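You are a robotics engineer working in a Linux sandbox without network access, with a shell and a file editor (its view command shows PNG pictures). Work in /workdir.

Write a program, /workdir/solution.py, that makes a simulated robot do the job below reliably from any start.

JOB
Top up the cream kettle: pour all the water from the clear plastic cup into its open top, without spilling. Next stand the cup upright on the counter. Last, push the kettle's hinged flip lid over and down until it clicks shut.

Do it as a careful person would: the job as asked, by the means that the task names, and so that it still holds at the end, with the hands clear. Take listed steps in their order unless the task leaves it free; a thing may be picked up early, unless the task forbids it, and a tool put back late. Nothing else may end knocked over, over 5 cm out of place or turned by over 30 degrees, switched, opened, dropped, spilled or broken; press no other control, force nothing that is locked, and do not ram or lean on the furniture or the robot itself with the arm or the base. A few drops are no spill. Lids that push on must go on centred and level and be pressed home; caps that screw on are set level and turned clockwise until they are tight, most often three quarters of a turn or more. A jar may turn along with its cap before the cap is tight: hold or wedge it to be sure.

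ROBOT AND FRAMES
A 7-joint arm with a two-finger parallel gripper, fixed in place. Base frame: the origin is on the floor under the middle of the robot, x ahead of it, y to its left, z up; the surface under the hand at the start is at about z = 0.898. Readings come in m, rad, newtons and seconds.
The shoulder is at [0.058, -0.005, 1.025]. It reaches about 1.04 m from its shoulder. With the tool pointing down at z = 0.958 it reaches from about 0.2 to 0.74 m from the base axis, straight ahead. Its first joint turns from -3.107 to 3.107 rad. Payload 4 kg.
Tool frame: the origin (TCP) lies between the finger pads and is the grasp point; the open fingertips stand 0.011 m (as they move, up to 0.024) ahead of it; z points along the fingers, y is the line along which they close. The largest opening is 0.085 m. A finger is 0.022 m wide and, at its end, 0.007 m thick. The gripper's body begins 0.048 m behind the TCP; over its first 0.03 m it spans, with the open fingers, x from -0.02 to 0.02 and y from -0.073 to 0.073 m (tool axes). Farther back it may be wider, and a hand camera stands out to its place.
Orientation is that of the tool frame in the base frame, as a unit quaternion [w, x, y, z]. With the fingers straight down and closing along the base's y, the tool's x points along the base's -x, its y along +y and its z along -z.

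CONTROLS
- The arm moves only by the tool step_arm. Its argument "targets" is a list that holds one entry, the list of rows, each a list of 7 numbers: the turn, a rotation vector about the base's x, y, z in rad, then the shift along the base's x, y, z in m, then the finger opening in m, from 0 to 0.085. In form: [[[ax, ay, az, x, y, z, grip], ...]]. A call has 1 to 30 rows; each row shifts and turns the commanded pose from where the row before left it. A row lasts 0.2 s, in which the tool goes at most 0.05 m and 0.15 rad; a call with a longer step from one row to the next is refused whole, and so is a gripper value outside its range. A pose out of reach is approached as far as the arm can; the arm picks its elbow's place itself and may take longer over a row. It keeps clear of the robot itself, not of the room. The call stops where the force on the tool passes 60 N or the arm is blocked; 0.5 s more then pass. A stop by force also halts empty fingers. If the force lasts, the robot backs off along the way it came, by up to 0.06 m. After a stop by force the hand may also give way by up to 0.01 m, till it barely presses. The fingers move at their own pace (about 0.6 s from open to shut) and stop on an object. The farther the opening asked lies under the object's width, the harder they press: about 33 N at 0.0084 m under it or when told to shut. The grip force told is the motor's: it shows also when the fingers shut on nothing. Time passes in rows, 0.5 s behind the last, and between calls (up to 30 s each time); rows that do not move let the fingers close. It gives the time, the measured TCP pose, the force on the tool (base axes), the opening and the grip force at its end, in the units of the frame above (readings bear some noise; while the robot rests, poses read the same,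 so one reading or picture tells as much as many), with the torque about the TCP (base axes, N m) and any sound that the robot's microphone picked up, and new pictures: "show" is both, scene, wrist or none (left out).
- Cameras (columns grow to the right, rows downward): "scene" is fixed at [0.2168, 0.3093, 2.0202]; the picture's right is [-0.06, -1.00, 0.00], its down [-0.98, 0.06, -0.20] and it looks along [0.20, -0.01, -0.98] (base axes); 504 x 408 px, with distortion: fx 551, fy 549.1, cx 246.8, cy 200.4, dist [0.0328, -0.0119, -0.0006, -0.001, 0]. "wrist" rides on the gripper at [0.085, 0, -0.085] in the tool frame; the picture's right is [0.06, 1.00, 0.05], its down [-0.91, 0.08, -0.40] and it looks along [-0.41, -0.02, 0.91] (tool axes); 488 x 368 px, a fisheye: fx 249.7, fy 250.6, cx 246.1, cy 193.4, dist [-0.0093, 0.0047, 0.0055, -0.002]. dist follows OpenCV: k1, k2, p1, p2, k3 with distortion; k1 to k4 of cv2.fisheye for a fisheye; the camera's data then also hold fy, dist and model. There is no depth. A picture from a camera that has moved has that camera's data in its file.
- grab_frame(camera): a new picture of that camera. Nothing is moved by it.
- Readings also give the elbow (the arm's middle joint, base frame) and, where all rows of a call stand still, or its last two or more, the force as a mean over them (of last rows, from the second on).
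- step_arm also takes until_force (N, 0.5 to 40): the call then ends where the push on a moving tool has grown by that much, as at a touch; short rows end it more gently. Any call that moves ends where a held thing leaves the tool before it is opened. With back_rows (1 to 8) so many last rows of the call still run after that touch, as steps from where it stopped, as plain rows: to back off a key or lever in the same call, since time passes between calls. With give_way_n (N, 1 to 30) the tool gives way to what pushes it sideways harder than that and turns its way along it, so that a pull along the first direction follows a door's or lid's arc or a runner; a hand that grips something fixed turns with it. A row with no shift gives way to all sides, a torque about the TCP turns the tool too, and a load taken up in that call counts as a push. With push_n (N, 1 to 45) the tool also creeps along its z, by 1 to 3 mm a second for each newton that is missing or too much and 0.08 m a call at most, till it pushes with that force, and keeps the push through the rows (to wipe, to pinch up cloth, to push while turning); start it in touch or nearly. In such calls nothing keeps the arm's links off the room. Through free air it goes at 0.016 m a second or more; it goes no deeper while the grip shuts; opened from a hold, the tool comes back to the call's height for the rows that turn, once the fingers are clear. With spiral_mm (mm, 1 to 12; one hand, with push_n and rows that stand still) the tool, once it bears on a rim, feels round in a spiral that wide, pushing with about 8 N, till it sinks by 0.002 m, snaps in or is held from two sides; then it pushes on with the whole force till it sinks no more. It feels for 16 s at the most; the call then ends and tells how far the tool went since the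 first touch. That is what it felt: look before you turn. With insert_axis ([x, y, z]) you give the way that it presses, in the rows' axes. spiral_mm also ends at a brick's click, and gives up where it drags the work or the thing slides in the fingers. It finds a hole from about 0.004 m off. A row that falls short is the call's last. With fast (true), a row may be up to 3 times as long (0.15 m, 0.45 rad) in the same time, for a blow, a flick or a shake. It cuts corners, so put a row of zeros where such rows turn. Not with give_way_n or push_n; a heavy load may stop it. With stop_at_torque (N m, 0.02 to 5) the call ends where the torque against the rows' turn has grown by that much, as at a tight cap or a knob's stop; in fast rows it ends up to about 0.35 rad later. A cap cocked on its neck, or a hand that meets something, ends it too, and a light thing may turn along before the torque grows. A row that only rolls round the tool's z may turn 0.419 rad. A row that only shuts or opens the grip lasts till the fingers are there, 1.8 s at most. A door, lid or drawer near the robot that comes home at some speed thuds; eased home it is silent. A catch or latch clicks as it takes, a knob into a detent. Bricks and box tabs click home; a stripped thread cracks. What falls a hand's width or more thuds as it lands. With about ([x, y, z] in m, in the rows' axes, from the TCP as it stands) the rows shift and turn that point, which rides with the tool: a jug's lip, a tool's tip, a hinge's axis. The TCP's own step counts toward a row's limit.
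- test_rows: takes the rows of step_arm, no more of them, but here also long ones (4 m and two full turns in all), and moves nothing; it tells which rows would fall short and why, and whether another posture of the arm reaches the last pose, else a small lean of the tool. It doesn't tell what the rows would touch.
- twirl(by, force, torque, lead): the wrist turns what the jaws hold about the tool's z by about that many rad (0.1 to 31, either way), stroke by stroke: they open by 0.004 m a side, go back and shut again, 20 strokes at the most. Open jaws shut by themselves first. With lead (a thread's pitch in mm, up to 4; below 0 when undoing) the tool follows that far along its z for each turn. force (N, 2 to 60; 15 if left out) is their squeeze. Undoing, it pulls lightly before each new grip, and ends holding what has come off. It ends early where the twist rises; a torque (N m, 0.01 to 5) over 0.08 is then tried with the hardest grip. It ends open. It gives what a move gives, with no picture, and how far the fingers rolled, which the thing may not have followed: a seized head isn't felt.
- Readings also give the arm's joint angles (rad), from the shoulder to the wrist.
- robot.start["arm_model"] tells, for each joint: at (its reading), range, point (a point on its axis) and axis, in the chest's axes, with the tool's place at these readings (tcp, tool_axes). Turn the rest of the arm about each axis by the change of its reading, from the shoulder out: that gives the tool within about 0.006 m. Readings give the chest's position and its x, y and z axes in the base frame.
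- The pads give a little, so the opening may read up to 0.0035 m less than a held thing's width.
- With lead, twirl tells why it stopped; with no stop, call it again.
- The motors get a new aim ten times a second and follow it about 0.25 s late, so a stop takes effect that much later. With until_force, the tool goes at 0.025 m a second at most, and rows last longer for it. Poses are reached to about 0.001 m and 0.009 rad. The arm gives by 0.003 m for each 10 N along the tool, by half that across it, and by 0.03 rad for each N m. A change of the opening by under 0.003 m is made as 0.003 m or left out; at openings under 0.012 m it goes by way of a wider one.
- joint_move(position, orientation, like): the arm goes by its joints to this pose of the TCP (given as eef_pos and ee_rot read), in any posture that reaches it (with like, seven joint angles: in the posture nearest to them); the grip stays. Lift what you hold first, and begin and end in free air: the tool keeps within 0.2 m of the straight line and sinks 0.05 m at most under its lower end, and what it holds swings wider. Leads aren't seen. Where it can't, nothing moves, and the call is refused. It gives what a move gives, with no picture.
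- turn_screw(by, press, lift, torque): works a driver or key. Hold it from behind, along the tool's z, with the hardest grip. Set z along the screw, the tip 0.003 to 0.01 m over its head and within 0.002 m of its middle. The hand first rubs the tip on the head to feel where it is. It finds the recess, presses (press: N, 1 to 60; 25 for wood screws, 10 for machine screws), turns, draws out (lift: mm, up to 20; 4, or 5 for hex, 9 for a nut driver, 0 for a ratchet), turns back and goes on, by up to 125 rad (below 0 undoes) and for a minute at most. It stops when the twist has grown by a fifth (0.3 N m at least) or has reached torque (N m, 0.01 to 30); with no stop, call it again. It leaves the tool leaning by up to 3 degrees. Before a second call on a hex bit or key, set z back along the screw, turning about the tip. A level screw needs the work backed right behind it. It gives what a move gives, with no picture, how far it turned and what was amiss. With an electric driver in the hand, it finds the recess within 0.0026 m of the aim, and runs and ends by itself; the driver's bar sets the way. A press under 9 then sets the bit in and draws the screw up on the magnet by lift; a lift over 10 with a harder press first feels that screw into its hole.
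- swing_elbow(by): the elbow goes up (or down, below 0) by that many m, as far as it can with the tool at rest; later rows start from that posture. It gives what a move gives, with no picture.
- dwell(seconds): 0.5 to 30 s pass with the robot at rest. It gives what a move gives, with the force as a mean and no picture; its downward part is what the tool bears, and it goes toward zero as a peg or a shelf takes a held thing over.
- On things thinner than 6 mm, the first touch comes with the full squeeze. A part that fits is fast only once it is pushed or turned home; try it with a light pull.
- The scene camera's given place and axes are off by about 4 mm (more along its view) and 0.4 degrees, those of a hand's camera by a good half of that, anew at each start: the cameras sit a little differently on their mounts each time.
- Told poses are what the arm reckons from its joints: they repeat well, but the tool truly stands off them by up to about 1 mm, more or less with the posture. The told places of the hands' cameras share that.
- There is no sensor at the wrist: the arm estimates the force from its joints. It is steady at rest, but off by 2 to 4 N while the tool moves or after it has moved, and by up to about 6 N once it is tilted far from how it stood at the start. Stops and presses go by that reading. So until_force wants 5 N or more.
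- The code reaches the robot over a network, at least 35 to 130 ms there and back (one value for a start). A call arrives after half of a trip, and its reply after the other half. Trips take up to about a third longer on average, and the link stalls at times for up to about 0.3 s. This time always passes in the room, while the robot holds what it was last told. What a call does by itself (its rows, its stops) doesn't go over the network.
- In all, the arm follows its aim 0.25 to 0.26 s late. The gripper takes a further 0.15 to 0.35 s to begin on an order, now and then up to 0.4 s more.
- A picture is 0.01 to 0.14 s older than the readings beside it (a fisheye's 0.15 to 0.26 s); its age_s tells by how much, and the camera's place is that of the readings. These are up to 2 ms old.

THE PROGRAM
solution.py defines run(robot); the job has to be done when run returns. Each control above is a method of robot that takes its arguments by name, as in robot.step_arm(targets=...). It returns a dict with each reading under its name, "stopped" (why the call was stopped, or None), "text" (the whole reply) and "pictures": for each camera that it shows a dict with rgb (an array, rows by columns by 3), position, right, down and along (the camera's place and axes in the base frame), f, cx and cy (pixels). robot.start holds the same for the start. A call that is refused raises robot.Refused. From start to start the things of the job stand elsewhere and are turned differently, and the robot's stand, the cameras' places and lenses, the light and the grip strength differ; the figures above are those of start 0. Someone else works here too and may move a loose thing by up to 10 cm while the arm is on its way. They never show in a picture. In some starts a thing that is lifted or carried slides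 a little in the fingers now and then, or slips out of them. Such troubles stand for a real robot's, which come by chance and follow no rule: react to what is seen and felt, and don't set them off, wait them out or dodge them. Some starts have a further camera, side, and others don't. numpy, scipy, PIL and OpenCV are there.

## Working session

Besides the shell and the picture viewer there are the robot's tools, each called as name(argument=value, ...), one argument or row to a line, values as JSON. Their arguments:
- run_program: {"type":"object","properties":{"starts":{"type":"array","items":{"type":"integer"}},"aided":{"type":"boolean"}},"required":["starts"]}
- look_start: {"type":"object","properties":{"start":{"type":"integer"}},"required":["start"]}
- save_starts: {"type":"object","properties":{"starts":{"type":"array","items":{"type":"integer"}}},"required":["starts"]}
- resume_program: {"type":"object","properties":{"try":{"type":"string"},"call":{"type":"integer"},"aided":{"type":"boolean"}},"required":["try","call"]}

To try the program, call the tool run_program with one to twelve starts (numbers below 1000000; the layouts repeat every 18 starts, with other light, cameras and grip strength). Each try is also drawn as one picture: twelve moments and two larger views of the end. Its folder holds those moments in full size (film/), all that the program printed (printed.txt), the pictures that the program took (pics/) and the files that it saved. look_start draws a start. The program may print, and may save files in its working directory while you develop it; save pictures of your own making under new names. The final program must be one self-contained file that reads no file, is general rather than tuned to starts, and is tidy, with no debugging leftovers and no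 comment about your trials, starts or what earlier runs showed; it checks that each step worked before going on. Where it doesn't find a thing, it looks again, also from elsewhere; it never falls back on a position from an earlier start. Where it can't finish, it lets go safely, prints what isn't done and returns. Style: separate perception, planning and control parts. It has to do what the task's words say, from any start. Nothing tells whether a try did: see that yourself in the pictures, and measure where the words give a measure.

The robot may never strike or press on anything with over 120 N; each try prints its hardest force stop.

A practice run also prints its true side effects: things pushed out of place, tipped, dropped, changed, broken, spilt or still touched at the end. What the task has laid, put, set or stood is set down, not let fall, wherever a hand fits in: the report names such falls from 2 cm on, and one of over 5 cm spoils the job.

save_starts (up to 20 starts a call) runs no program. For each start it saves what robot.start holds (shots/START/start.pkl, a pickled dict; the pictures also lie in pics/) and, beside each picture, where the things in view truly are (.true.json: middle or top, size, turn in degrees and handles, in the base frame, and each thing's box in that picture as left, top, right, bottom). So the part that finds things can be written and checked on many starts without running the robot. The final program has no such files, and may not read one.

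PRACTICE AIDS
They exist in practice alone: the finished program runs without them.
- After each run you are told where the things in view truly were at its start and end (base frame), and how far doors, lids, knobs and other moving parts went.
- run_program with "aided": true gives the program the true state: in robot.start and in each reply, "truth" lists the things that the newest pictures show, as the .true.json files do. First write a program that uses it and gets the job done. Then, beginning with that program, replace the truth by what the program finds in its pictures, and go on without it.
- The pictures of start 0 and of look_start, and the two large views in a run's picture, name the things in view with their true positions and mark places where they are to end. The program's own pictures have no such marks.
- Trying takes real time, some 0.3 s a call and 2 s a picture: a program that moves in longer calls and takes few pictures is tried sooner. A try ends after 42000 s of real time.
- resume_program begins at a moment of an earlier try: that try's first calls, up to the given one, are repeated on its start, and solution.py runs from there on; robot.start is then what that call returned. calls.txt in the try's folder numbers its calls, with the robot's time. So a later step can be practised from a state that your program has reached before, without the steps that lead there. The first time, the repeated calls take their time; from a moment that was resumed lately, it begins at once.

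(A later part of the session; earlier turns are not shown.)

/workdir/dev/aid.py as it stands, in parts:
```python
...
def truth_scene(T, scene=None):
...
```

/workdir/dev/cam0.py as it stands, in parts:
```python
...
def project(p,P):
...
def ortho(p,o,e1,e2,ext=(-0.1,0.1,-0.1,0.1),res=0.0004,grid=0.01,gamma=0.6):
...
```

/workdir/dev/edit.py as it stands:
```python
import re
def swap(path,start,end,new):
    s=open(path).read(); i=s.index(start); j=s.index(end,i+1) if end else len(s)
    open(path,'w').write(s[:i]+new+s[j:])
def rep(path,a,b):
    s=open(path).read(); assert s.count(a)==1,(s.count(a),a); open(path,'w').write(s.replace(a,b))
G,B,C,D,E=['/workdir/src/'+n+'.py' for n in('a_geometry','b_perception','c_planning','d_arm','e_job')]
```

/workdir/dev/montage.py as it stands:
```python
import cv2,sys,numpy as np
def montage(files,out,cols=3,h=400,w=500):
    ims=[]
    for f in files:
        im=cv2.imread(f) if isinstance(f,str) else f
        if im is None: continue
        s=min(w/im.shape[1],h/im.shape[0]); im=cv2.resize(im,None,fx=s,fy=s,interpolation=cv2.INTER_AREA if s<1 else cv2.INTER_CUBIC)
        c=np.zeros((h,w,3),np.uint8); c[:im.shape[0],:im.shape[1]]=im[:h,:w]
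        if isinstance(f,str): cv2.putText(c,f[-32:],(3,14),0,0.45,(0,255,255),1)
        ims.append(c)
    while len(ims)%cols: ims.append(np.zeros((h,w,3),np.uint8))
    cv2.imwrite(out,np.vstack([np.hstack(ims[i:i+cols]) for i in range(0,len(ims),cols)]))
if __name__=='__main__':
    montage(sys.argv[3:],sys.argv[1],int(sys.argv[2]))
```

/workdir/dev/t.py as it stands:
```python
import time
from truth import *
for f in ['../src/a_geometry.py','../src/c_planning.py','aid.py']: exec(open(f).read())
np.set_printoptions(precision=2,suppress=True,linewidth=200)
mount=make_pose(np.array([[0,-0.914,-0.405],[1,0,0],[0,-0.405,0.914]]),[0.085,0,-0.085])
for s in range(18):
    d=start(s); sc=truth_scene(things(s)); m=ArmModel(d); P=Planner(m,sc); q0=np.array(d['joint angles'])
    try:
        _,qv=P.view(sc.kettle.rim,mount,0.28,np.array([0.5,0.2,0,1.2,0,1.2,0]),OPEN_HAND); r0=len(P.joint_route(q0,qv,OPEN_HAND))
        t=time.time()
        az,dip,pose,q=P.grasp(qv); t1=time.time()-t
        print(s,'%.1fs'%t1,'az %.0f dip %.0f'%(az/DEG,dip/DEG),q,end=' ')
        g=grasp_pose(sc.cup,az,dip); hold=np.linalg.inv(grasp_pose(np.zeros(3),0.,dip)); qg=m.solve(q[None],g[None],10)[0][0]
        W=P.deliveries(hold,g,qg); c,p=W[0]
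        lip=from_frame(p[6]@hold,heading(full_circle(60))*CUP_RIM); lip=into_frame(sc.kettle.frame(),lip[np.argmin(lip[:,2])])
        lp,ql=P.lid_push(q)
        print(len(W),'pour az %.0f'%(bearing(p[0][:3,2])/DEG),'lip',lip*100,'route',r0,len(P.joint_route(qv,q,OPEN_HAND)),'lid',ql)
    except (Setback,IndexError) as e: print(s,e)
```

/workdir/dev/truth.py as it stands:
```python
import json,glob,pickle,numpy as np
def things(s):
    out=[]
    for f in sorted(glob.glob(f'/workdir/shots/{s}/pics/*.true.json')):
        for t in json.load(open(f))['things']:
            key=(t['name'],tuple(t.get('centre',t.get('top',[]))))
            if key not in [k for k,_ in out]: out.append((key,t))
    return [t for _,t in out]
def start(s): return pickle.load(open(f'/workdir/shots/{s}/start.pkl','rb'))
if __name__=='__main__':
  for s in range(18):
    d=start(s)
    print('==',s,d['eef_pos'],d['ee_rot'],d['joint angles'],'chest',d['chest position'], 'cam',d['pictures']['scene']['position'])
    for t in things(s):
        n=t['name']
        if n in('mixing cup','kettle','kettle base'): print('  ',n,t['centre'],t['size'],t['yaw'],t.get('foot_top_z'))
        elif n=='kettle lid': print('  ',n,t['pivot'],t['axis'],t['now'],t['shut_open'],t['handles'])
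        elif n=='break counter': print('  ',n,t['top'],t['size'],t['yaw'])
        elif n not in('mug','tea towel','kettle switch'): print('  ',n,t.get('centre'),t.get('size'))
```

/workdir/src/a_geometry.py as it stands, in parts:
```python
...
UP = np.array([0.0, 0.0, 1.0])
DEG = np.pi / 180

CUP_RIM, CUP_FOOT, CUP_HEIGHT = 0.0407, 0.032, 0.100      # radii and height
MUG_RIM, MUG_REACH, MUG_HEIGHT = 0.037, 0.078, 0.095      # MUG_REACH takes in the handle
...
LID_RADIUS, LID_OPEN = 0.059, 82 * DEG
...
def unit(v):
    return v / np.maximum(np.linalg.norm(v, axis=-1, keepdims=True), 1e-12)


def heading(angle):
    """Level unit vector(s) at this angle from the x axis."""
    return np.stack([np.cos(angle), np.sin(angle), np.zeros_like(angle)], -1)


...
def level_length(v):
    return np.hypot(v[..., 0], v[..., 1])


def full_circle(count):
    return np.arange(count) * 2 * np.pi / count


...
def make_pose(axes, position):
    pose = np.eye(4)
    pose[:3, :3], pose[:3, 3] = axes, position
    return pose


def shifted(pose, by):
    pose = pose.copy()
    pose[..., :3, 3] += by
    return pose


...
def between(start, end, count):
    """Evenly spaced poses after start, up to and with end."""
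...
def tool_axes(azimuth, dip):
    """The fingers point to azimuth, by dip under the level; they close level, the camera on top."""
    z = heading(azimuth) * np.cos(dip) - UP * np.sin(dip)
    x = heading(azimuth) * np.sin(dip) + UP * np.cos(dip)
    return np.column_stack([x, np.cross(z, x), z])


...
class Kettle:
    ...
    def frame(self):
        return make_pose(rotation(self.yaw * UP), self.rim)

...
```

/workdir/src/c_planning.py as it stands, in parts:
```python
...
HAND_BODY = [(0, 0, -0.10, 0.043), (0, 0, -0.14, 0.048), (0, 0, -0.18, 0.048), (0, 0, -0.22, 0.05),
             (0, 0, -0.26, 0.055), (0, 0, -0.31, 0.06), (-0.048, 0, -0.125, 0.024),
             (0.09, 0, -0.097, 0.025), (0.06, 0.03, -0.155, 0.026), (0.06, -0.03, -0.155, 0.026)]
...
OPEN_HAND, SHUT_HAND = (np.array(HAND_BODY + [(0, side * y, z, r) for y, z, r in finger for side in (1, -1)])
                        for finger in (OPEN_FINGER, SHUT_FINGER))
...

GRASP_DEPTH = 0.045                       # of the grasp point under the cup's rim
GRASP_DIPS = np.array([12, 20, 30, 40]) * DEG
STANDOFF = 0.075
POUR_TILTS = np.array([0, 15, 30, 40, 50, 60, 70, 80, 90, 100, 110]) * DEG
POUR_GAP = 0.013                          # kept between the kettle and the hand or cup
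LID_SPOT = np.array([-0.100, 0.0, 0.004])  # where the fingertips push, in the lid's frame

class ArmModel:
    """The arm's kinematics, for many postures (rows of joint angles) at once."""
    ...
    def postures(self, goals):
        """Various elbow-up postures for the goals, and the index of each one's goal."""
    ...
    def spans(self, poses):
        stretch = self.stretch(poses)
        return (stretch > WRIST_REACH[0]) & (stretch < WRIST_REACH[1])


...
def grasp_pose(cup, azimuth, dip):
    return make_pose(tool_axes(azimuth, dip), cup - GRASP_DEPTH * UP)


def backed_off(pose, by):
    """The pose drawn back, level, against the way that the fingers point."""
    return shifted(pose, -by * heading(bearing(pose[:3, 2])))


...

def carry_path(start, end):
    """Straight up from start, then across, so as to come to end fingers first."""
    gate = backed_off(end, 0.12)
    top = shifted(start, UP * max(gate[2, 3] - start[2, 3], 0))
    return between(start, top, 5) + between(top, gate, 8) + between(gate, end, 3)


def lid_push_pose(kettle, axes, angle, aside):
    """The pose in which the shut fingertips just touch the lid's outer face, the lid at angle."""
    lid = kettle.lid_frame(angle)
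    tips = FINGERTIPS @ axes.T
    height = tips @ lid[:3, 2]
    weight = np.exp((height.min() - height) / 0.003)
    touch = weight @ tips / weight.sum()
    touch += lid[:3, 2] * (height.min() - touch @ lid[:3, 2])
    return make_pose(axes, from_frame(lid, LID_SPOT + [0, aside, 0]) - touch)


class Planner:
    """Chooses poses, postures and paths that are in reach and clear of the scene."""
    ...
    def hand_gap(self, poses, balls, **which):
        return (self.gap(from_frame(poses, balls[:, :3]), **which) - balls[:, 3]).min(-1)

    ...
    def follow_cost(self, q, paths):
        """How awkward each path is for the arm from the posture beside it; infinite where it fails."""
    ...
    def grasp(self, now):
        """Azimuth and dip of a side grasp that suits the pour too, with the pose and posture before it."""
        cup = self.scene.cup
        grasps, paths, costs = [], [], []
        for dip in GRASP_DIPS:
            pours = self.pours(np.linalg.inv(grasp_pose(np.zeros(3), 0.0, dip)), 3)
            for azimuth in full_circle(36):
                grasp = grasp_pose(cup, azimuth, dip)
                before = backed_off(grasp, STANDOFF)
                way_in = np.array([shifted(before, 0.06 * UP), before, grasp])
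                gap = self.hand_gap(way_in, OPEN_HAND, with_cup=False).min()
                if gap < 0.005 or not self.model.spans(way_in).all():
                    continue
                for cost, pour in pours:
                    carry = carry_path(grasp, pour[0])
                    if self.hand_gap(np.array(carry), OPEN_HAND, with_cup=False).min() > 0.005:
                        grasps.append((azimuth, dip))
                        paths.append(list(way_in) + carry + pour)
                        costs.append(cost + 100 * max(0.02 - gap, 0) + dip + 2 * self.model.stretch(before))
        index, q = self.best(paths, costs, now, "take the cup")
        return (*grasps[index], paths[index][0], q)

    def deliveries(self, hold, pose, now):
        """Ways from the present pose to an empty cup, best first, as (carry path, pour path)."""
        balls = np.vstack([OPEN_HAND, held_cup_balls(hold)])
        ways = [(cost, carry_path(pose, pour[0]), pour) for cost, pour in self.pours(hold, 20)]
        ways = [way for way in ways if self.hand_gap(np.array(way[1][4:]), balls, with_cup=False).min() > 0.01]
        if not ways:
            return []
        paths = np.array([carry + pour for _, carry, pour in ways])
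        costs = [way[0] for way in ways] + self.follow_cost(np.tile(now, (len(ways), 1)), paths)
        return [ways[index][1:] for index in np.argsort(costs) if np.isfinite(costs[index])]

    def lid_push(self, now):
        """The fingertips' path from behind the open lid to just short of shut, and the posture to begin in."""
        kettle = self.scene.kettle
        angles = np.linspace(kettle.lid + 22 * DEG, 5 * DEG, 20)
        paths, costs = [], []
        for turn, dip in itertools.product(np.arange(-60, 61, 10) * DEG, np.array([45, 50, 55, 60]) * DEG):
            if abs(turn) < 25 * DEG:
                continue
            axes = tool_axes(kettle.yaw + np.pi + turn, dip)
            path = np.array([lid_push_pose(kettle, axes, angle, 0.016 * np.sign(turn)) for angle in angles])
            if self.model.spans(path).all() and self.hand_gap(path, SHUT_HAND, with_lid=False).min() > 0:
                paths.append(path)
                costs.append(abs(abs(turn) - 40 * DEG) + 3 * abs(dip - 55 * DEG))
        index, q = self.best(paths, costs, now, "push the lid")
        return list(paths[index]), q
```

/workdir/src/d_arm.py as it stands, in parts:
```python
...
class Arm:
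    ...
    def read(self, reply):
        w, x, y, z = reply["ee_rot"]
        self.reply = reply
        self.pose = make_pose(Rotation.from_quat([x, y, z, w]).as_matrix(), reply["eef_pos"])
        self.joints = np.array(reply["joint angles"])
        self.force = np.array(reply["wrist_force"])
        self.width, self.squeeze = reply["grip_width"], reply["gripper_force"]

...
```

run_program(
  starts=[1],
  aided=true,
)

```text
start 1: the program ran to its end; ended at 106 s after 84 calls; force stops 0; side effects: none; picture: runs/004_start1/film.png
truly, at the start (base frame, m): mixing cup middle [0.401, 0.304, 0.943], turned -133.0 degrees; kettle middle [0.606, 0.361, 1.007], turned -110.0 degrees; break counter top [0.569, -0.213, 0.893], turned -94.0 degrees; kettle lid middle [0.599, 0.34, 1.165], turned to 82.0 degrees (shut 0.0, open 82.0); mug middle [0.506, 0.017, 0.94], turned -69.0 degrees; mug middle [0.401, -0.22, 0.94], turned -29.0 degrees; mug middle [0.491, -0.325, 0.94], turned -142.0 degrees; tea towel middle [0.718, -0.084, 0.896], its own corners [[0.648, -0.002, 0.894], [0.647, -0.008, 0.895], [0.651, -0.008, 0.897], [0.655, -0.005, 0.899]], 27% lying open; kettle switch middle [0.507, 0.372, 0.931], turned to 0.0 degrees (shut 0.0, open 14.0)
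truly, at the end (base frame, m): mixing cup middle [0.409, 0.305, 0.943], turned -129.0 degrees; kettle middle [0.606, 0.361, 1.007], turned -110.0 degrees; break counter top [0.569, -0.213, 0.893], turned -94.0 degrees; kettle lid middle [0.616, 0.387, 1.107], turned to -0.0 degrees (shut 0.0, open 82.0); kettle switch middle [0.507, 0.372, 0.931], turned to 0.0 degrees (shut 0.0, open 14.0); kettle base middle [0.621, 0.389, 0.904], turned -102.0 degrees
truly, parts that move: kettle lid turns from 0 (shut) to 82 (open) degrees: 82 at the start, -0 to 82 on the way, -0 at the end; kettle switch turns from 0 (shut) to 14 (open) degrees: 0 at the start, 0 to 0 on the way, 0 at the end; spare glove drawer slides from 0 (shut) to 376 (open) mm: 0 at the start, 0 to 0 on the way, 0 at the end; towel drawer slides from 0 (shut) to 376 (open) mm: 0 at the start, 0 to 0 on the way, 0 at the end
, 0.4732, 1.5771] f [-2.6, 0.3, 3.1] g 0.0 36.5 q [0.73, 0.04, -0.11, 1.28, -0.42, 0.08, 0.32]  
  57 placed joint 90.7 [0.5419, 0.4319, 1.3823] f [-1.9, 0.6, 2.4] g 0.0 36.5 q [0.68, 0.12, 0.01, 1.27, -0.22, 0.57, 0.15]  
  58 placed joint 92.9 [0.5543, 0.2949, 1.2177] f [-0.7, 0.7, 1.0] g 0.0 36.6 q [0.62, 0.2, 0.11, 1.25, -0.03, 1.08, 0.01]  
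   cup [([0.409, 0.305, 0.943], 0, [0.084, 0.082, 0.1])] [81.9]
  61 lid0 step_ 94.4 [0.5666, 0.3289, 1.2205] f [-1.7, -1.3, 0.1] g 0.0 36.1 q [0.67, 0.28, 0.11, 1.16, 0.01, 1.1, -0.05]  
83.15789473684211
   cup [([0.409, 0.305, 0.943], 0, [0.084, 0.082, 0.1])] [81.9]
  64 lid2 step_ 95.8 [0.5769, 0.3536, 1.2173] f [-0.6, -2.0, 1.2] g 0.0 36.9 q [0.69, 0.34, 0.1, 1.08, 0.01, 1.12, -0.08]  
67.52631578947368
   cup [([0.409, 0.305, 0.943], 0, [0.084, 0.082, 0.1])] [2.7]
  67 lid5 step_ 97.1 [0.5868, 0.3778, 1.206] f [-0.6, -1.2, 0.7] g 0.0 36.9 q [0.71, 0.39, 0.1, 1.03, 0.02, 1.12, -0.11]  
51.89473684210527
   cup [([0.409, 0.305, 0.943], 0, [0.084, 0.082, 0.1])] [2.7]
  70 lid8 step_ 98.8 [0.601, 0.4012, 1.1938] f [-1.4, 0.8, 1.2] g 0.0 35.9 q [0.73, 0.45, 0.1, 0.99, 0.03, 1.09, -0.14]  
36.26315789473685
   cup [([0.409, 0.305, 0.943], 0, [0.084, 0.082, 0.1])] [2.7]
  73 lid11 step_ 100.0 [0.608, 0.4182, 1.1732] f [-0.9, 0.4, 0.8] g 0.0 36.6 q [0.74, 0.5, 0.1, 0.97, 0.04, 1.08, -0.16]  
20.631578947368425
   cup [([0.409, 0.305, 0.943], 0, [0.084, 0.082, 0.1])] [2.7]
  76 lid14 step_ 101.3 [0.611, 0.4282, 1.1472] f [0.5, 0.6, 1.4] g 0.0 36.4 q [0.76, 0.52, 0.11, 1.03, 0.05, 1.0, -0.18]  
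5.0
   cup [([0.409, 0.305, 0.943], 0, [0.084, 0.082, 0.1])] [2.7]
  79 lid17 step_ 104.2 [0.6104, 0.4281, 1.1371] f [-1.9, 0.3, 20.4] g 0.0 35.9 q [0.77, 0.5, 0.11, 1.11, 0.06, 0.91, -0.19]  {'heard': 'click'}
None
time_s: 104.2
eef_pos: [0.6104, 0.4281, 1.1371]
ee_rot: [-0.082, 0.916, 0.246, 0.305]
wrist_force: [-1.9, 0.3, 20.4]
torque: [-0.5, -0.09, -0.11]
grip_width: 0.0
gripper_force: 35.9
joint angles: [0.768, 0.496, 0.11, 1.108, 0.059, 0.908, -0.187]
elbow: [0.2079, 0.1361, 1.3948]
joints allow a turn about the tool's z of: [3.316, -3.665]
chest position: [-0.0005, -0.0002, 1.0248]
chest axes: [[1.0, 0.0, 0.0004], [0.0, 1.0, 0.0003], [-0.0004, -0.0003, 1.0]]
heard: click
   cup [([0.409, 0.305, 0.943], 0, [0.084, 0.082, 0.1])] [-0.0]
  82 pressed step_ 105.5 [0.6108, 0.4286, 1.1969] f [-0.6, 0.9, 0.6] g 0.0 36.3 q [0.75, 0.54, 0.1, 0.83, 0.05, 1.18, -0.16]  
   cup [([0.409, 0.305, 0.943], 0, [0.084, 0.082, 0.1])] [-0.0]
```

```bash
cd /workdir && head -62 runs/004_start1/printed.txt | sed 's/ q \[[^]]*\]//' | cut -c1-150; grep heard runs/004_start1/printed.txt | cut -c1-30; cat > dev/show.py <<'E'
import sys,pickle,cv2,numpy as np
sys.path.insert(0,'/workdir/dev')
from montage import montage
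L=pickle.load(open(sys.argv[1]+'/log.pkl','rb')); ims=[]
for a in sys.argv[3:]:
    tag,c=a.split(':') if ':' in a else (a,'wrist')
    for t,d in L:
        if t==tag and c in d['pictures']:
            im=(255*(d['pictures'][c]['rgb'][...,::-1]/255.)**0.7).astype('uint8').copy(); cv2.putText(im,a,(3,16),0,0.6,(0,255,255),1); ims.append(im)
n=int(sys.argv[2]); w=min(500,1500//n)
montage(ims,'/workdir/dev/z.png',n,int(w*0.77),w)
E
python3 dev/show.py runs/004_start1 4 kettle hover before grip carried p50 p60 p70 p80 p90 p100 poured p70:scene p80:scene poured:scene end
```

```text
  1  step_ 0.9 [0.3736, 0.014, 1.1806] f [-0.3, -0.5, 0.2] g 0.0852 0.0  
  2  joint 4.2 [0.4079, 0.1152, 1.2643] f [-0.5, -0.1, -0.8] g 0.0852 0.0  
  3  joint 7.5 [0.4662, 0.239, 1.2832] f [-1.6, -0.5, 0.6] g 0.0852 0.1  
  4  joint 10.7 [0.5524, 0.3309, 1.2591] f [-1.9, -0.2, 1.5] g 0.0852 0.1  
grasp 0.0 29.999999999999996 [ 0.85  0.51 -0.96  2.22 -1.77 -1.56  0.54]
  7 kettle joint 15.3 [0.5562, 0.4239, 1.4052] f [-2.1, 0.7, 1.0] g 0.0852 0.1  
  8 kettle joint 17.6 [0.5321, 0.4138, 1.5682] f [-2.6, 1.9, 2.8] g 0.0852 0.1  
  9 kettle joint 19.8 [0.5052, 0.3273, 1.4224] f [-2.7, 2.0, 3.9] g 0.0852 0.1  
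  10 kettle joint 22.7 [0.4494, 0.1243, 1.2568] f [-2.7, 2.9, 3.5] g 0.0852 0.1  
  11 kettle joint 26.4 [0.327, 0.3049, 1.0079] f [-1.2, 1.5, 1.4] g 0.0852 0.0  
  14 hover step_ 27.6 [0.3266, 0.3049, 0.9477] f [-0.5, 2.6, 1.5] g 0.0852 0.0  
   cup [([0.401, 0.304, 0.943], 0, [0.084, 0.082, 0.1])] [82.0]
  17 before step_ 30.1 [0.4016, 0.3042, 0.9488] f [-2.9, 2.5, 1.4] g 0.0852 0.1  
   cup [([0.407, 0.304, 0.943], 0, [0.084, 0.082, 0.1])] [82.0]
  20 in step_ 31.5 [0.4018, 0.3039, 0.9489] f [-3.2, 2.6, 0.9] g 0.0788 17.7  {'mean force': [-3.1, 2.52, 1.21]}
  21 in step_ 32.5 [0.4017, 0.3039, 0.9489] f [-3.0, 2.7, 1.1] g 0.0788 26.6  {'mean force': [-2.99, 2.57, 1.14]}
  22 in step_ 34.0 [0.4017, 0.3039, 0.9489] f [-3.2, 2.6, 0.9] g 0.0788 44.0  {'mean force': [-2.97, 2.51, 1.18]}
  23 in step_ 34.9 [0.4017, 0.3039, 0.9489] f [-3.1, 2.6, 1.1] g 0.0788 44.9  {'mean force': [-3.0, 2.5, 1.23]}
   cup [([0.407, 0.304, 0.943], 0, [0.084, 0.082, 0.1])] [82.0]
  26 grip test_ None None f None g None None  {'every row is in reach': ''}
lip [0.158 0.149 0.139 0.13  0.127 0.127 0.127 0.127 0.127 0.127 0.127]
  27 grip step_ 42.0 [0.6008, 0.4451, 1.2172] f [-0.7, 1.8, -1.1] g 0.0775 41.0  
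   cup [([0.607, 0.445, 1.212], 2, [0.084, 0.082, 0.1])] [82.0]
  30 carried step_ 45.1 [0.5923, 0.4626, 1.2257] f [-1.3, 1.4, -1.5] g 0.0775 40.5  
  33 p50 step_ 47.0 [0.5946, 0.4639, 1.2337] f [-1.6, 1.1, -0.2] g 0.0775 40.9  
  34 p60 step_ 48.8 [0.5937, 0.4617, 1.2452] f [-0.9, 0.9, -1.5] g 0.0775 41.0  
  35 p70 step_ 50.5 [0.5957, 0.4597, 1.2545] f [-2.1, 0.5, -0.5] g 0.0775 41.4  
  36 p80 step_ 52.3 [0.5962, 0.4552, 1.2644] f [-2.5, -0.3, 0.8] g 0.0775 40.0  
  37 p90 step_ 54.1 [0.5986, 0.4484, 1.2717] f [-2.0, 0.1, 1.1] g 0.0775 39.6  
  38 p100 step_ 55.8 [0.6018, 0.4417, 1.2795] f [-3.4, 0.5, 1.5] g 0.0775 39.3  
  39 p110 step_ 57.8 [0.6046, 0.4334, 1.2855] f [-2.9, 0.1, 0.8] g 0.0775 39.0  
  40 p110 dwell 60.3 [0.6048, 0.4333, 1.2852] f [-2.7, 0.2, 0.7] g 0.0775 39.4  {'mean force': [-2.72, 0.11, 0.72]}
   cup [([0.608, 0.441, 1.285], 111, [0.084, 0.082, 0.1])] [81.9]
  44 poured step_ 67.1 [0.481, 0.445, 1.217] f [-1.3, 2.7, 1.6] g 0.0775 37.7  
  45 poured step_ 71.2 [0.4021, 0.3055, 0.9571] f [-1.2, 1.8, 1.9] g 0.0775 37.9  
   cup [([0.41, 0.305, 0.954], 0, [0.084, 0.082, 0.1])] [81.9]
  48 back step_ 73.8 [0.402, 0.3047, 0.9452] f [-1.4, 1.1, 2.3] g 0.0775 37.3 stopped in row 8: the force on the tool changed by as much as was asked;
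stopped in row 8: the force on the tool changed by as much as was asked; the commanded pose now lies on the row's line, as far along as the tool got
  49 back step_ 75.1 [0.402, 0.3047, 0.9452] f [-1.4, 1.2, 1.8] g 0.0852 0.1  {'mean force': [-1.37, 1.21, 1.98]}
  50 back step_ 77.5 [0.3264, 0.3047, 1.0086] f [-1.2, 1.3, 0.4] g 0.0852 0.1  
   cup [([0.409, 0.305, 0.943], 0, [0.084, 0.082, 0.1])] [81.9]
  53 placed step_ 79.5 [0.3265, 0.3047, 1.0082] f [-1.3, 1.5, 0.4] g 0.0 36.6  {'mean force': [-1.29, 1.51, 0.34]}
  54 placed joint 83.5 [0.4777, 0.4148, 1.2836] f [-3.1, 2.5, 1.8] g 0.0 36.5  
  55 placed joint 85.6 [0.4759, 0.4892, 1.4517] f [-3.3, 1.2, 3.0] g 0.0 36.2  
  56 placed joint 87.8 [0.4711, 0.4732, 1.5771] f [-2.6, 0.3, 3.1] g 0.0 36.5  
  57 placed joint 90.7 [0.5419, 0.4319, 1.3823] f [-1.9, 0.6, 2.4] g 0.0 36.5  
  58 placed joint 92.9 [0.5543, 0.2949, 1.2177] f [-0.7, 0.7, 1.0] g 0.0 36.6  
   cup [([0.409, 0.305, 0.943], 0, [0.084, 0.082, 0.1])] [81.9]
  61 lid0 step_ 94.4 [0.5666, 0.3289, 1.2205] f [-1.7, -1.3, 0.1] g 0.0 36.1  
83.15789473684211
   cup [([0.409, 0.305, 0.943], 0, [0.084, 0.082, 0.1])] [81.9]
  64 lid2 step_ 95.8 [0.5769, 0.3536, 1.2173] f [-0.6, -2.0, 1.2] g 0.0 36.9  
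67.52631578947368
   cup [([0.409, 0.305, 0.943], 0, [0.084, 0.082, 0.1])] [2.7]
  67 lid5 step_ 97.1 [0.5868, 0.3778, 1.206] f [-0.6, -1.2, 0.7] g 0.0 36.9  
51.89473684210527
   cup [([0.409, 0.305, 0.943], 0, [0.084, 0.082, 0.1])] [2.7]
  70 lid8 step_ 98.8 [0.601, 0.4012, 1.1938] f [-1.4, 0.8, 1.2] g 0.0 35.9  
36.26315789473685
   cup [([0.409, 0.305, 0.943], 0, [0.084, 0.082, 0.1])] [2.7]
  73 lid11 step_ 100.0 [0.608, 0.4182, 1.1732] f [-0.9, 0.4, 0.8] g 0.0 36.6  
20.631578947368425
  79 lid17 step_ 104.2 [0.6104
heard: click
```

View /workdir/dev/z.png

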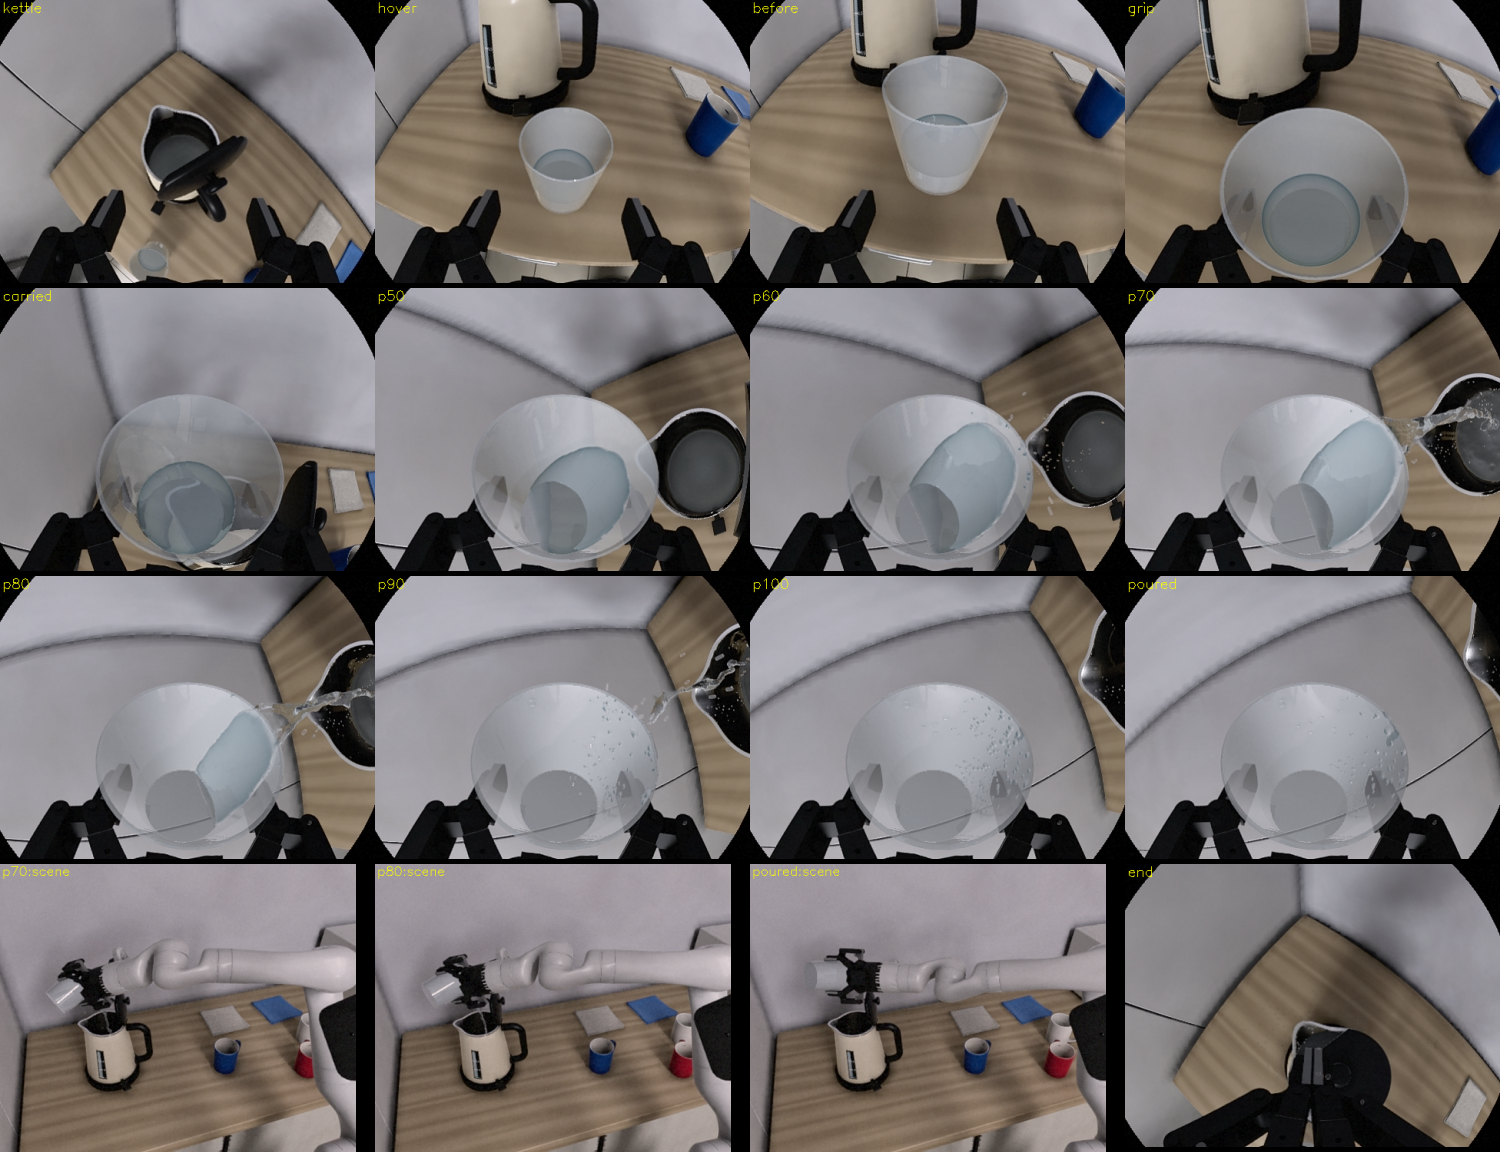

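```bash
cd /workdir/dev && cat > t2.py <<'E'
from truth import *
for f in ['../src/a_geometry.py','../src/c_planning.py','aid.py']: exec(open(f).read())
np.set_printoptions(precision=2,suppress=True,linewidth=200)
for s in (1,9):
    d=start(s); sc=truth_scene(things(s)); m=ArmModel(d); P=Planner(m,sc)
    for dip in (10,):
        pours=P.pours(np.linalg.inv(grasp_pose(np.zeros(3),0.,dip*DEG)),3)
        for az in range(-90,150,10):
            g=grasp_pose(sc.cup,az*DEG,dip*DEG); b=backed_off(g,STANDOFF); w=np.array([shifted(b,0.06*UP),b,g])
            gap=P.hand_gap(w,OPEN_HAND,with_cup=False).min()
            if not m.spans(w).all(): continue
            q,i=m.postures(w[:1]); 
            c0=P.follow_cost(q,w[None][i]) if len(q) else np.array([np.inf])
            cs=[P.follow_cost(q,np.array([list(w)+carry_path(g,p[0])+p])[i]).min() if len(q) else np.inf for _,p in pours]
            cg=[P.hand_gap(np.array(carry_path(g,p[0])),OPEN_HAND,with_cup=False).min() for _,p in pours]
            print(s,dip,az,'gap %.3f'%gap,len(q),'%.2f'%c0.min(),q[np.argmin(c0)] if len(q) else '',np.array(cs),np.array(cg))
E
python3 t2.py
```

```text
1 10 -70 gap -0.134 0 inf  [inf inf inf] [-0.08 -0.1  -0.09]
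1 10 -60 gap -0.135 4 inf [ 1.6   1.17  0.7   0.99 -2.62 -1.92  1.08] [inf inf inf] [-0.07 -0.09 -0.08]
1 10 -50 gap -0.135 7 inf [ 1.5   1.    0.18  1.23 -2.28 -1.91  0.78] [inf inf inf] [-0.07 -0.09 -0.08]
1 10 -40 gap -0.133 10 inf [-1.15 -1.21 -1.98  1.44 -2.82 -1.35  1.27] [inf inf inf] [-0.06 -0.08 -0.07]
1 10 -30 gap -0.093 12 inf [-0.94 -1.48 -1.52  1.66 -0.13  1.08 -1.43] [inf inf inf] [-0.06 -0.07 -0.06]
1 10 -20 gap -0.034 13 inf [-0.81 -1.48 -1.51  1.87 -0.16  0.83 -1.36] [inf inf inf] [-0.03 -0.07 -0.06]
1 10 -10 gap 0.005 16 0.60 [ 1.41  0.7  -0.35  2.1  -1.82 -1.7   0.29] [1.75  inf  inf] [-0.02 -0.07 -0.06]
1 10 0 gap 0.005 13 0.64 [ 1.42  0.65 -0.37  2.31 -1.7  -1.64  0.18] [1.8 inf inf] [-0.02 -0.07 -0.06]
1 10 80 gap 0.005 13 1.09 [-0.33  0.6  -0.11  2.39  1.67 -1.35 -0.16] [2.65  inf  inf] [-0.02 -0.07 -0.06]
1 10 90 gap -0.034 17 1.06 [-0.3   0.65 -0.11  2.18  1.85 -1.41 -0.33] [2.34  inf  inf] [-0.02 -0.07 -0.06]
1 10 100 gap -0.057 18 1.38 [-0.13  0.71  0.05  1.97  1.94 -1.59 -0.42] [inf inf inf] [-0.02 -0.07 -0.06]
1 10 110 gap -0.057 15 inf [-0.79  1.53 -1.6   1.73  0.18  0.99  1.43] [inf inf inf] [-0.02 -0.07 -0.06]
1 10 120 gap -0.057 13 inf [-0.59  1.2  -1.11  1.51 -0.35  1.3   1.95] [inf inf inf] [-0.02 -0.07 -0.06]
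1 10 130 gap -0.033 10 inf [-0.37  1.15 -0.87  1.29 -0.47  1.59  2.05] [inf inf inf] [-0.02 -0.07 -0.06]
1 10 140 gap -0.028 7 inf [-0.32  1.56 -1.65  1.03  0.2   1.74  1.53] [inf inf inf] [-0.02 -0.07 -0.06]
9 10 -90 gap 0.005 6 2.20 [ 1.21  0.91  0.3   1.44  0.53  2.   -2.54] [inf inf inf] [-0.05 -0.08 -0.07]
9 10 -80 gap 0.005 7 1.66 [ 1.28  0.84  0.22  1.58 -2.54 -1.92  0.54] [inf inf inf] [-0.05 -0.08 -0.07]
9 10 -70 gap 0.005 10 1.59 [ 1.38  0.78  0.2   1.73 -2.49 -1.82  0.5 ] [inf inf inf] [-0.04 -0.08 -0.07]
9 10 -60 gap 0.001 12 2.59 [ 1.19  0.74 -0.25  1.87 -2.36 -1.91  0.25] [inf inf inf] [-0.04 -0.08 -0.07]
9 10 -50 gap 0.005 12 1.20 [ 1.59  0.67  0.16  2.04 -2.38 -1.64  0.38] [3.67  inf  inf] [-0.03 -0.08 -0.07]
9 10 -40 gap 0.005 10 0.77 [ 1.37  0.65 -0.3   2.18 -2.29 -1.75  0.13] [3.51  inf  inf] [-0.03 -0.08 -0.07]
9 10 80 gap 0.005 10 0.03 [-1.03  0.63 -0.17  2.18  2.33 -1.55 -0.31] [inf inf inf] [-0.03 -0.08 -0.07]
9 10 90 gap -0.006 11 1.02 [-0.9   0.68 -0.17  2.03  2.38 -1.64 -0.39] [inf inf inf] [-0.03 -0.08 -0.07]
9 10 100 gap -0.046 13 inf [-1.36  1.25 -1.31  1.85 -0.16  1.3   1.86] [inf inf inf] [-0.03 -0.08 -0.07]
9 10 110 gap -0.081 11 inf [-1.11  1.05 -0.97  1.7  -0.35  1.54  2.15] [inf inf inf] [-0.03 -0.08 -0.07]
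9 10 120 gap -0.119 8 inf [-0.97  1.11 -0.99  1.55 -0.29  1.68  2.11] [inf inf inf] [-0.06 -0.08 -0.07]
9 10 130 gap -0.154 7 inf [-0.78  1.1  -0.88  1.41 -0.29  1.84  2.17] [inf inf inf] [-0.09 -0.09 -0.09]
9 10 140 gap -0.166 4 inf [-0.69  1.22 -1.03  1.26 -0.17  1.95  2.05] [inf inf inf] [-0.1 -0.1 -0.1]
```

```bash
cd /workdir/dev && cat > t2.py <<'E'
from cam0 import *; from truth import *
for f in ['../src/a_geometry.py','aid.py']: exec(open(f).read())
from montage import montage
c=[]
for s in range(36):
    d=start(s)
    for n,p in d['pictures'].items():
        if n!='wrist':
            v=np.array(d['eef_pos'])+[0,0,0.1]-p['position']; uv=project(p,np.array(d['eef_pos'])+[0,0,0.1])
            if 40<uv[0]<p['rgb'].shape[1]-40 and 40<uv[1]<360: c.append((abs(unit(v)[1]),s,n))
c.sort(reverse=True); print(c[:3]); ims=[]
for _,s,n in c[:2]:
    d=start(s); ims.append(ortho(d['pictures'][n],d['eef_pos'],[-1,0,0],UP,(-0.1,0.13,-0.02,0.21),0.0005,gamma=0.45))
for s in (4,):
    d=start(s); ims.append(ortho(d['pictures']['wrist'],np.array(d['eef_pos'])+[-0.011,0,0],[0,1,0],-UP,(-0.08,0.08,-0.08,0.03),0.00035,gamma=0.45))
L=pickle.load(open('../runs/004_start1/log.pkl','rb')); W={t:d for t,d in L if 'wrist' in d['pictures']}
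for t in ('hover','before'):
    sc=truth_scene(W[t]['truth']); p=W[t]['pictures']['wrist']; im=cv2.resize(p['rgb'][...,::-1],None,fx=3,fy=3,interpolation=cv2.INTER_CUBIC)
    for r,z,col in ((0.0407,0,(0,0,255)),(0.032,-0.1,(0,255,0)),(0.036,-0.1,(255,0,0))):
        for uv in project(p,sc.cup+heading(full_circle(60))*r+z*UP): cv2.circle(im,tuple(np.round(uv*3+1).astype(int)),1,col,-1)
    c=(project(p,sc.cup-0.04*UP)*3).astype(int); ims.append(im[max(0,c[1]-290):c[1]+290,c[0]-290:c[0]+290])
sc=truth_scene(W['end']['truth']); F=sc.kettle.frame()
ims.append(ortho(W['end']['pictures']['wrist'],sc.kettle.rim,F[:3,0],F[:3,1],(-0.1,0.1,-0.1,0.1),0.0004,gamma=0.45))
montage(ims,'z.png',3,460,460)
E
python3 t2.py
```

```text
[(np.float64(0.6901807598644095), 12, 'scene'), (np.float64(0.6305407954252317), 21, 'scene'), (np.float64(0.629845961131273), 29, 'scene')]
```

View /workdir/dev/z.png

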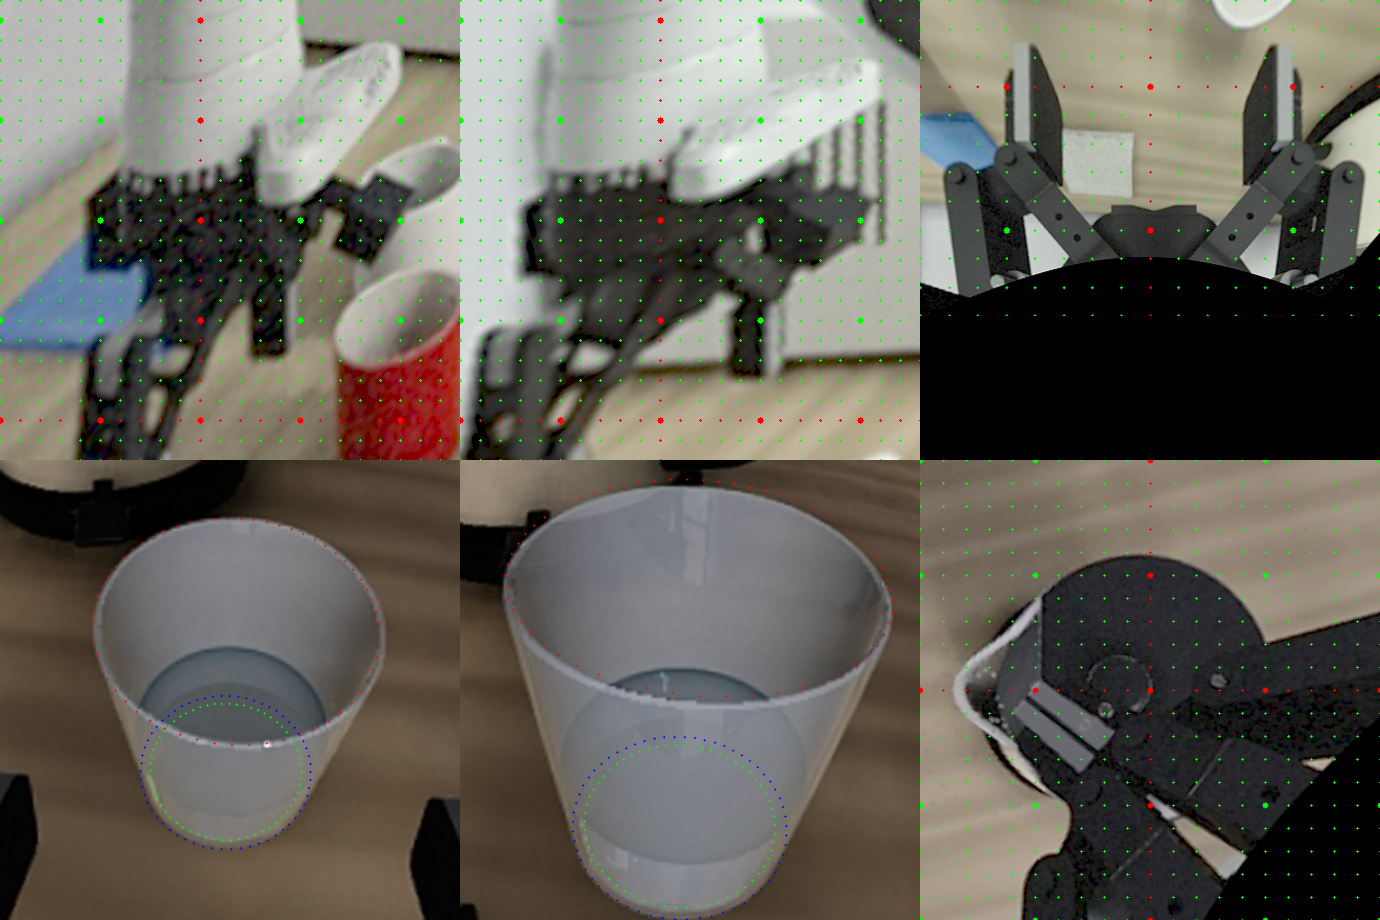

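```bash
cd /workdir/dev && python3 - <<'X'
from edit import *
rep(G,'0.0407, 0.032, 0.100 ','0.0407, 0.0345, 0.100')
rep(C,'(-0.048, 0, -0.125, 0.024)','(-0.04, 0, -0.112, 0.026)')
rep(C,'GRASP_DEPTH = 0.045 ','GRASP_DEPTH = 0.040 ')
rep(C,'[12, 20, 30, 40]','[10, 17, 25, 33]')
rep(C,'STANDOFF = 0.075\n','PALM_ROOM = 0.049                         # how far the rim may come in behind the grasp point\nSTANDOFF, HOVER = 0.07, 0.10              # the hand waits this far before and over the grasp\n')
rep(C,'[0, 15, 30, 40, 50, 60, 70, 80, 90, 100, 110]','[0, 15, 30, 40, 50, 60, 70, 80, 90, 100, 108]')
rep(C,'[-0.100, 0.0, 0.004]','[-0.085, 0.0, 0.005]')
rep(C,'0.016 * np.sign(turn)','0.029 * np.sign(turn)')
rep(C,'''    return make_pose(tool_axes(azimuth, dip), cup - GRASP_DEPTH * UP)''','''    short = max(CUP_RIM + (GRASP_DEPTH * np.sin(dip) - PALM_ROOM) / np.cos(dip), 0)
    return make_pose(tool_axes(azimuth, dip), cup - GRASP_DEPTH * UP - short * heading(azimuth))''')
swap(C,'def carry_path','def lid_push_pose','''def carry_path(start, end, kettle):
    """Up from the counter at start, over the height of the open lid, and down to end over the kettle."""
    height = max(kettle.rim[2] + 2 * LID_RADIUS + CUP_HEIGHT - GRASP_DEPTH + 0.02, end[2, 3])
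    lifted = shifted(start, UP * max(kettle.rim[2] - 0.02 - start[2, 3], 0))
    across = between(lifted, shifted(end, UP * (height - end[2, 3])), 10)
    away = [level_length(pose[:3, 3] - kettle.rim) > 0.17 for pose in across]
    climb = sum(away)
    crest = across[climb - 1] if climb else lifted
    crest = shifted(crest, UP * (height - crest[2, 3]))
    return (between(start, lifted, 3) + between(lifted, crest, 5) + between(crest, across[-1], 5)
            + between(across[-1], end, 3))


''')
rep(C,'shifted(before, 0.06 * UP)','shifted(before, HOVER * UP)')
rep(C,'carry_path(grasp, pour[0])','carry_path(grasp, pour[0], self.scene.kettle)')
rep(C,'carry_path(pose, pour[0])','carry_path(pose, pour[0], self.scene.kettle)')
rep(C,'100 * max(0.02 - gap, 0)','100 * max(0.014 - gap, 0)')
X
python3 t.py
```

```text
0 2.6s az 340 dip 10 [ 1.59  0.54 -0.34  2.16 -2.19 -1.82  0.27] 11 pour az 0 lip [-2.39 -0.85  6.  ] route 4 5 lid [ 0.53  0.16 -0.08  1.34 -0.24  1.08  0.44]
1 2.4s az 0 dip 10 [ 1.39  0.51 -0.38  2.29 -1.71 -1.63  0.35] 10 pour az 0 lip [-1.63 -0.88  8.08] route 3 6 lid [ 0.35  0.2  -0.29  1.32  0.13  1.02 -0.12]
2 3.1s az 320 dip 10 [ 1.25  0.54 -0.33  2.14 -2.18 -1.82  0.29] 10 pour az -10 lip [-1.69 -0.82  8.13] route 3 6 lid [-0.21  0.38 -1.44  1.37 -2.34 -1.26  2.35]
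3 2.6s az 20 dip 10 [ 1.41  0.48 -0.41  2.31 -1.44 -1.53  0.41] 9 pour az 0 lip [-2.36 -0.69  6.  ] route 3 5 lid [ 0.31  0.35 -0.22  1.09 -0.29  1.21  0.67]
4 2.8s az 340 dip 25 [ 1.42  0.39 -0.39  2.02 -2.17 -1.68  0.56] 7 pour az -10 lip [-1.92 -0.45 10.59] route 3 5 lid [ 0.1   0.17 -0.3   1.33 -0.2   1.08  0.45]
5 3.1s az 310 dip 10 [ 1.41  0.51  0.14  2.21 -2.21 -1.59  0.39] 10 pour az -40 lip [-2.32 -0.53  7.64] route 4 6 lid [-0.34  0.07 -0.07  1.46 -0.24  1.05  0.44]
6 2.8s az 350 dip 10 [ 1.53  0.5  -0.36  2.27 -1.99 -1.72  0.29] 14 pour az -10 lip [-2.39 -0.85  6.  ] route 3 5 lid [ 0.06  0.2  -0.29  1.31 -0.25  1.1   0.55]
7 2.9s az 330 dip 10 [ 1.44  0.54 -0.32  2.11 -2.18 -1.84  0.31] 11 pour az 10 lip [-1.63 -0.88  8.08] route 3 5 lid [ 0.25  0.14 -0.34  1.36 -0.03  1.04  0.13]
8 3.0s az 330 dip 10 [ 1.19  0.61 -0.7   2.27 -2.24 -1.93  0.05] 14 pour az -10 lip [-2.18  0.28  7.58] route 3 6 lid [ 0.27  0.12 -0.41  1.42  0.06  1.   -0.03]
9 3.1s az 320 dip 10 [ 1.35  0.52 -0.31  2.17 -2.27 -1.83  0.25] 11 pour az 0 lip [-1.64 -0.87  8.03] route 3 6 lid [ 0.19  0.11 -0.51  1.41  0.16  1.04 -0.19]
10 2.9s az 320 dip 10 [ 0.74  0.57 -0.45  2.14 -1.77 -1.74  0.4 ] 13 pour az 0 lip [-1.85 -0.59  6.78] route 3 5 lid [ 0.4   0.2  -0.1   1.31 -0.26  1.09  0.51]
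11 3.1s az 340 dip 10 [ 1.48  0.5  -0.35  2.26 -2.1  -1.75  0.26] 16 pour az -10 lip [-1.91  0.45  6.15] route 4 7 lid [-0.07  0.27 -0.32  1.21 -0.38  1.27  0.9 ]
12 2.5s az 340 dip 10 [ 1.48  0.49 -0.27  2.21 -2.04 -1.72  0.34] 11 pour az -10 lip [-1.69 -0.82  8.13] route 3 6 lid [ 0.26  0.17 -0.3   1.33  0.14  1.05 -0.15]
13 3.4s az 310 dip 10 [ 0.77  0.57 -0.35  2.14 -1.9  -1.73  0.37] 13 pour az -20 lip [-1.83  0.63  4.7 ] route 4 6 lid [-0.25  0.58 -0.36  0.78 -0.4   1.64  1.26]
14 2.6s az 0 dip 10 [ 1.57  0.53 -0.36  2.25 -1.86 -1.69  0.32] 13 pour az -10 lip [-1.93  0.39  6.16] route 3 4 lid [ 0.16  0.25 -0.27  1.27 -0.3   1.14  0.68]
15 2.1s az 120 dip 17 [-0.05  0.68 -1.09  2.2   1.73 -0.61 -0.61] 1 pour az 100 lip [-1.67 -2.1  15.27] route 5 6 lid [ 0.61  0.34 -0.65  1.19  0.05  1.08  0.28]
16 2.4s az 30 dip 10 [ 1.34  0.49 -0.42  2.3  -1.22 -1.44  0.43] 10 pour az 0 lip [-2.39 -0.83  6.  ] route 3 4 lid [ 0.28  0.38 -0.2   1.05 -0.26  1.2   0.6 ]
17 2.5s az 340 dip 10 [ 1.61  0.48 -0.17  2.18 -2.09 -1.71  0.38] 9 pour az 10 lip [-1.64 -0.87  8.03] route 5 5 lid [ 0.61  0.18 -0.02  1.28 -0.05  1.07  0.1 ]
```

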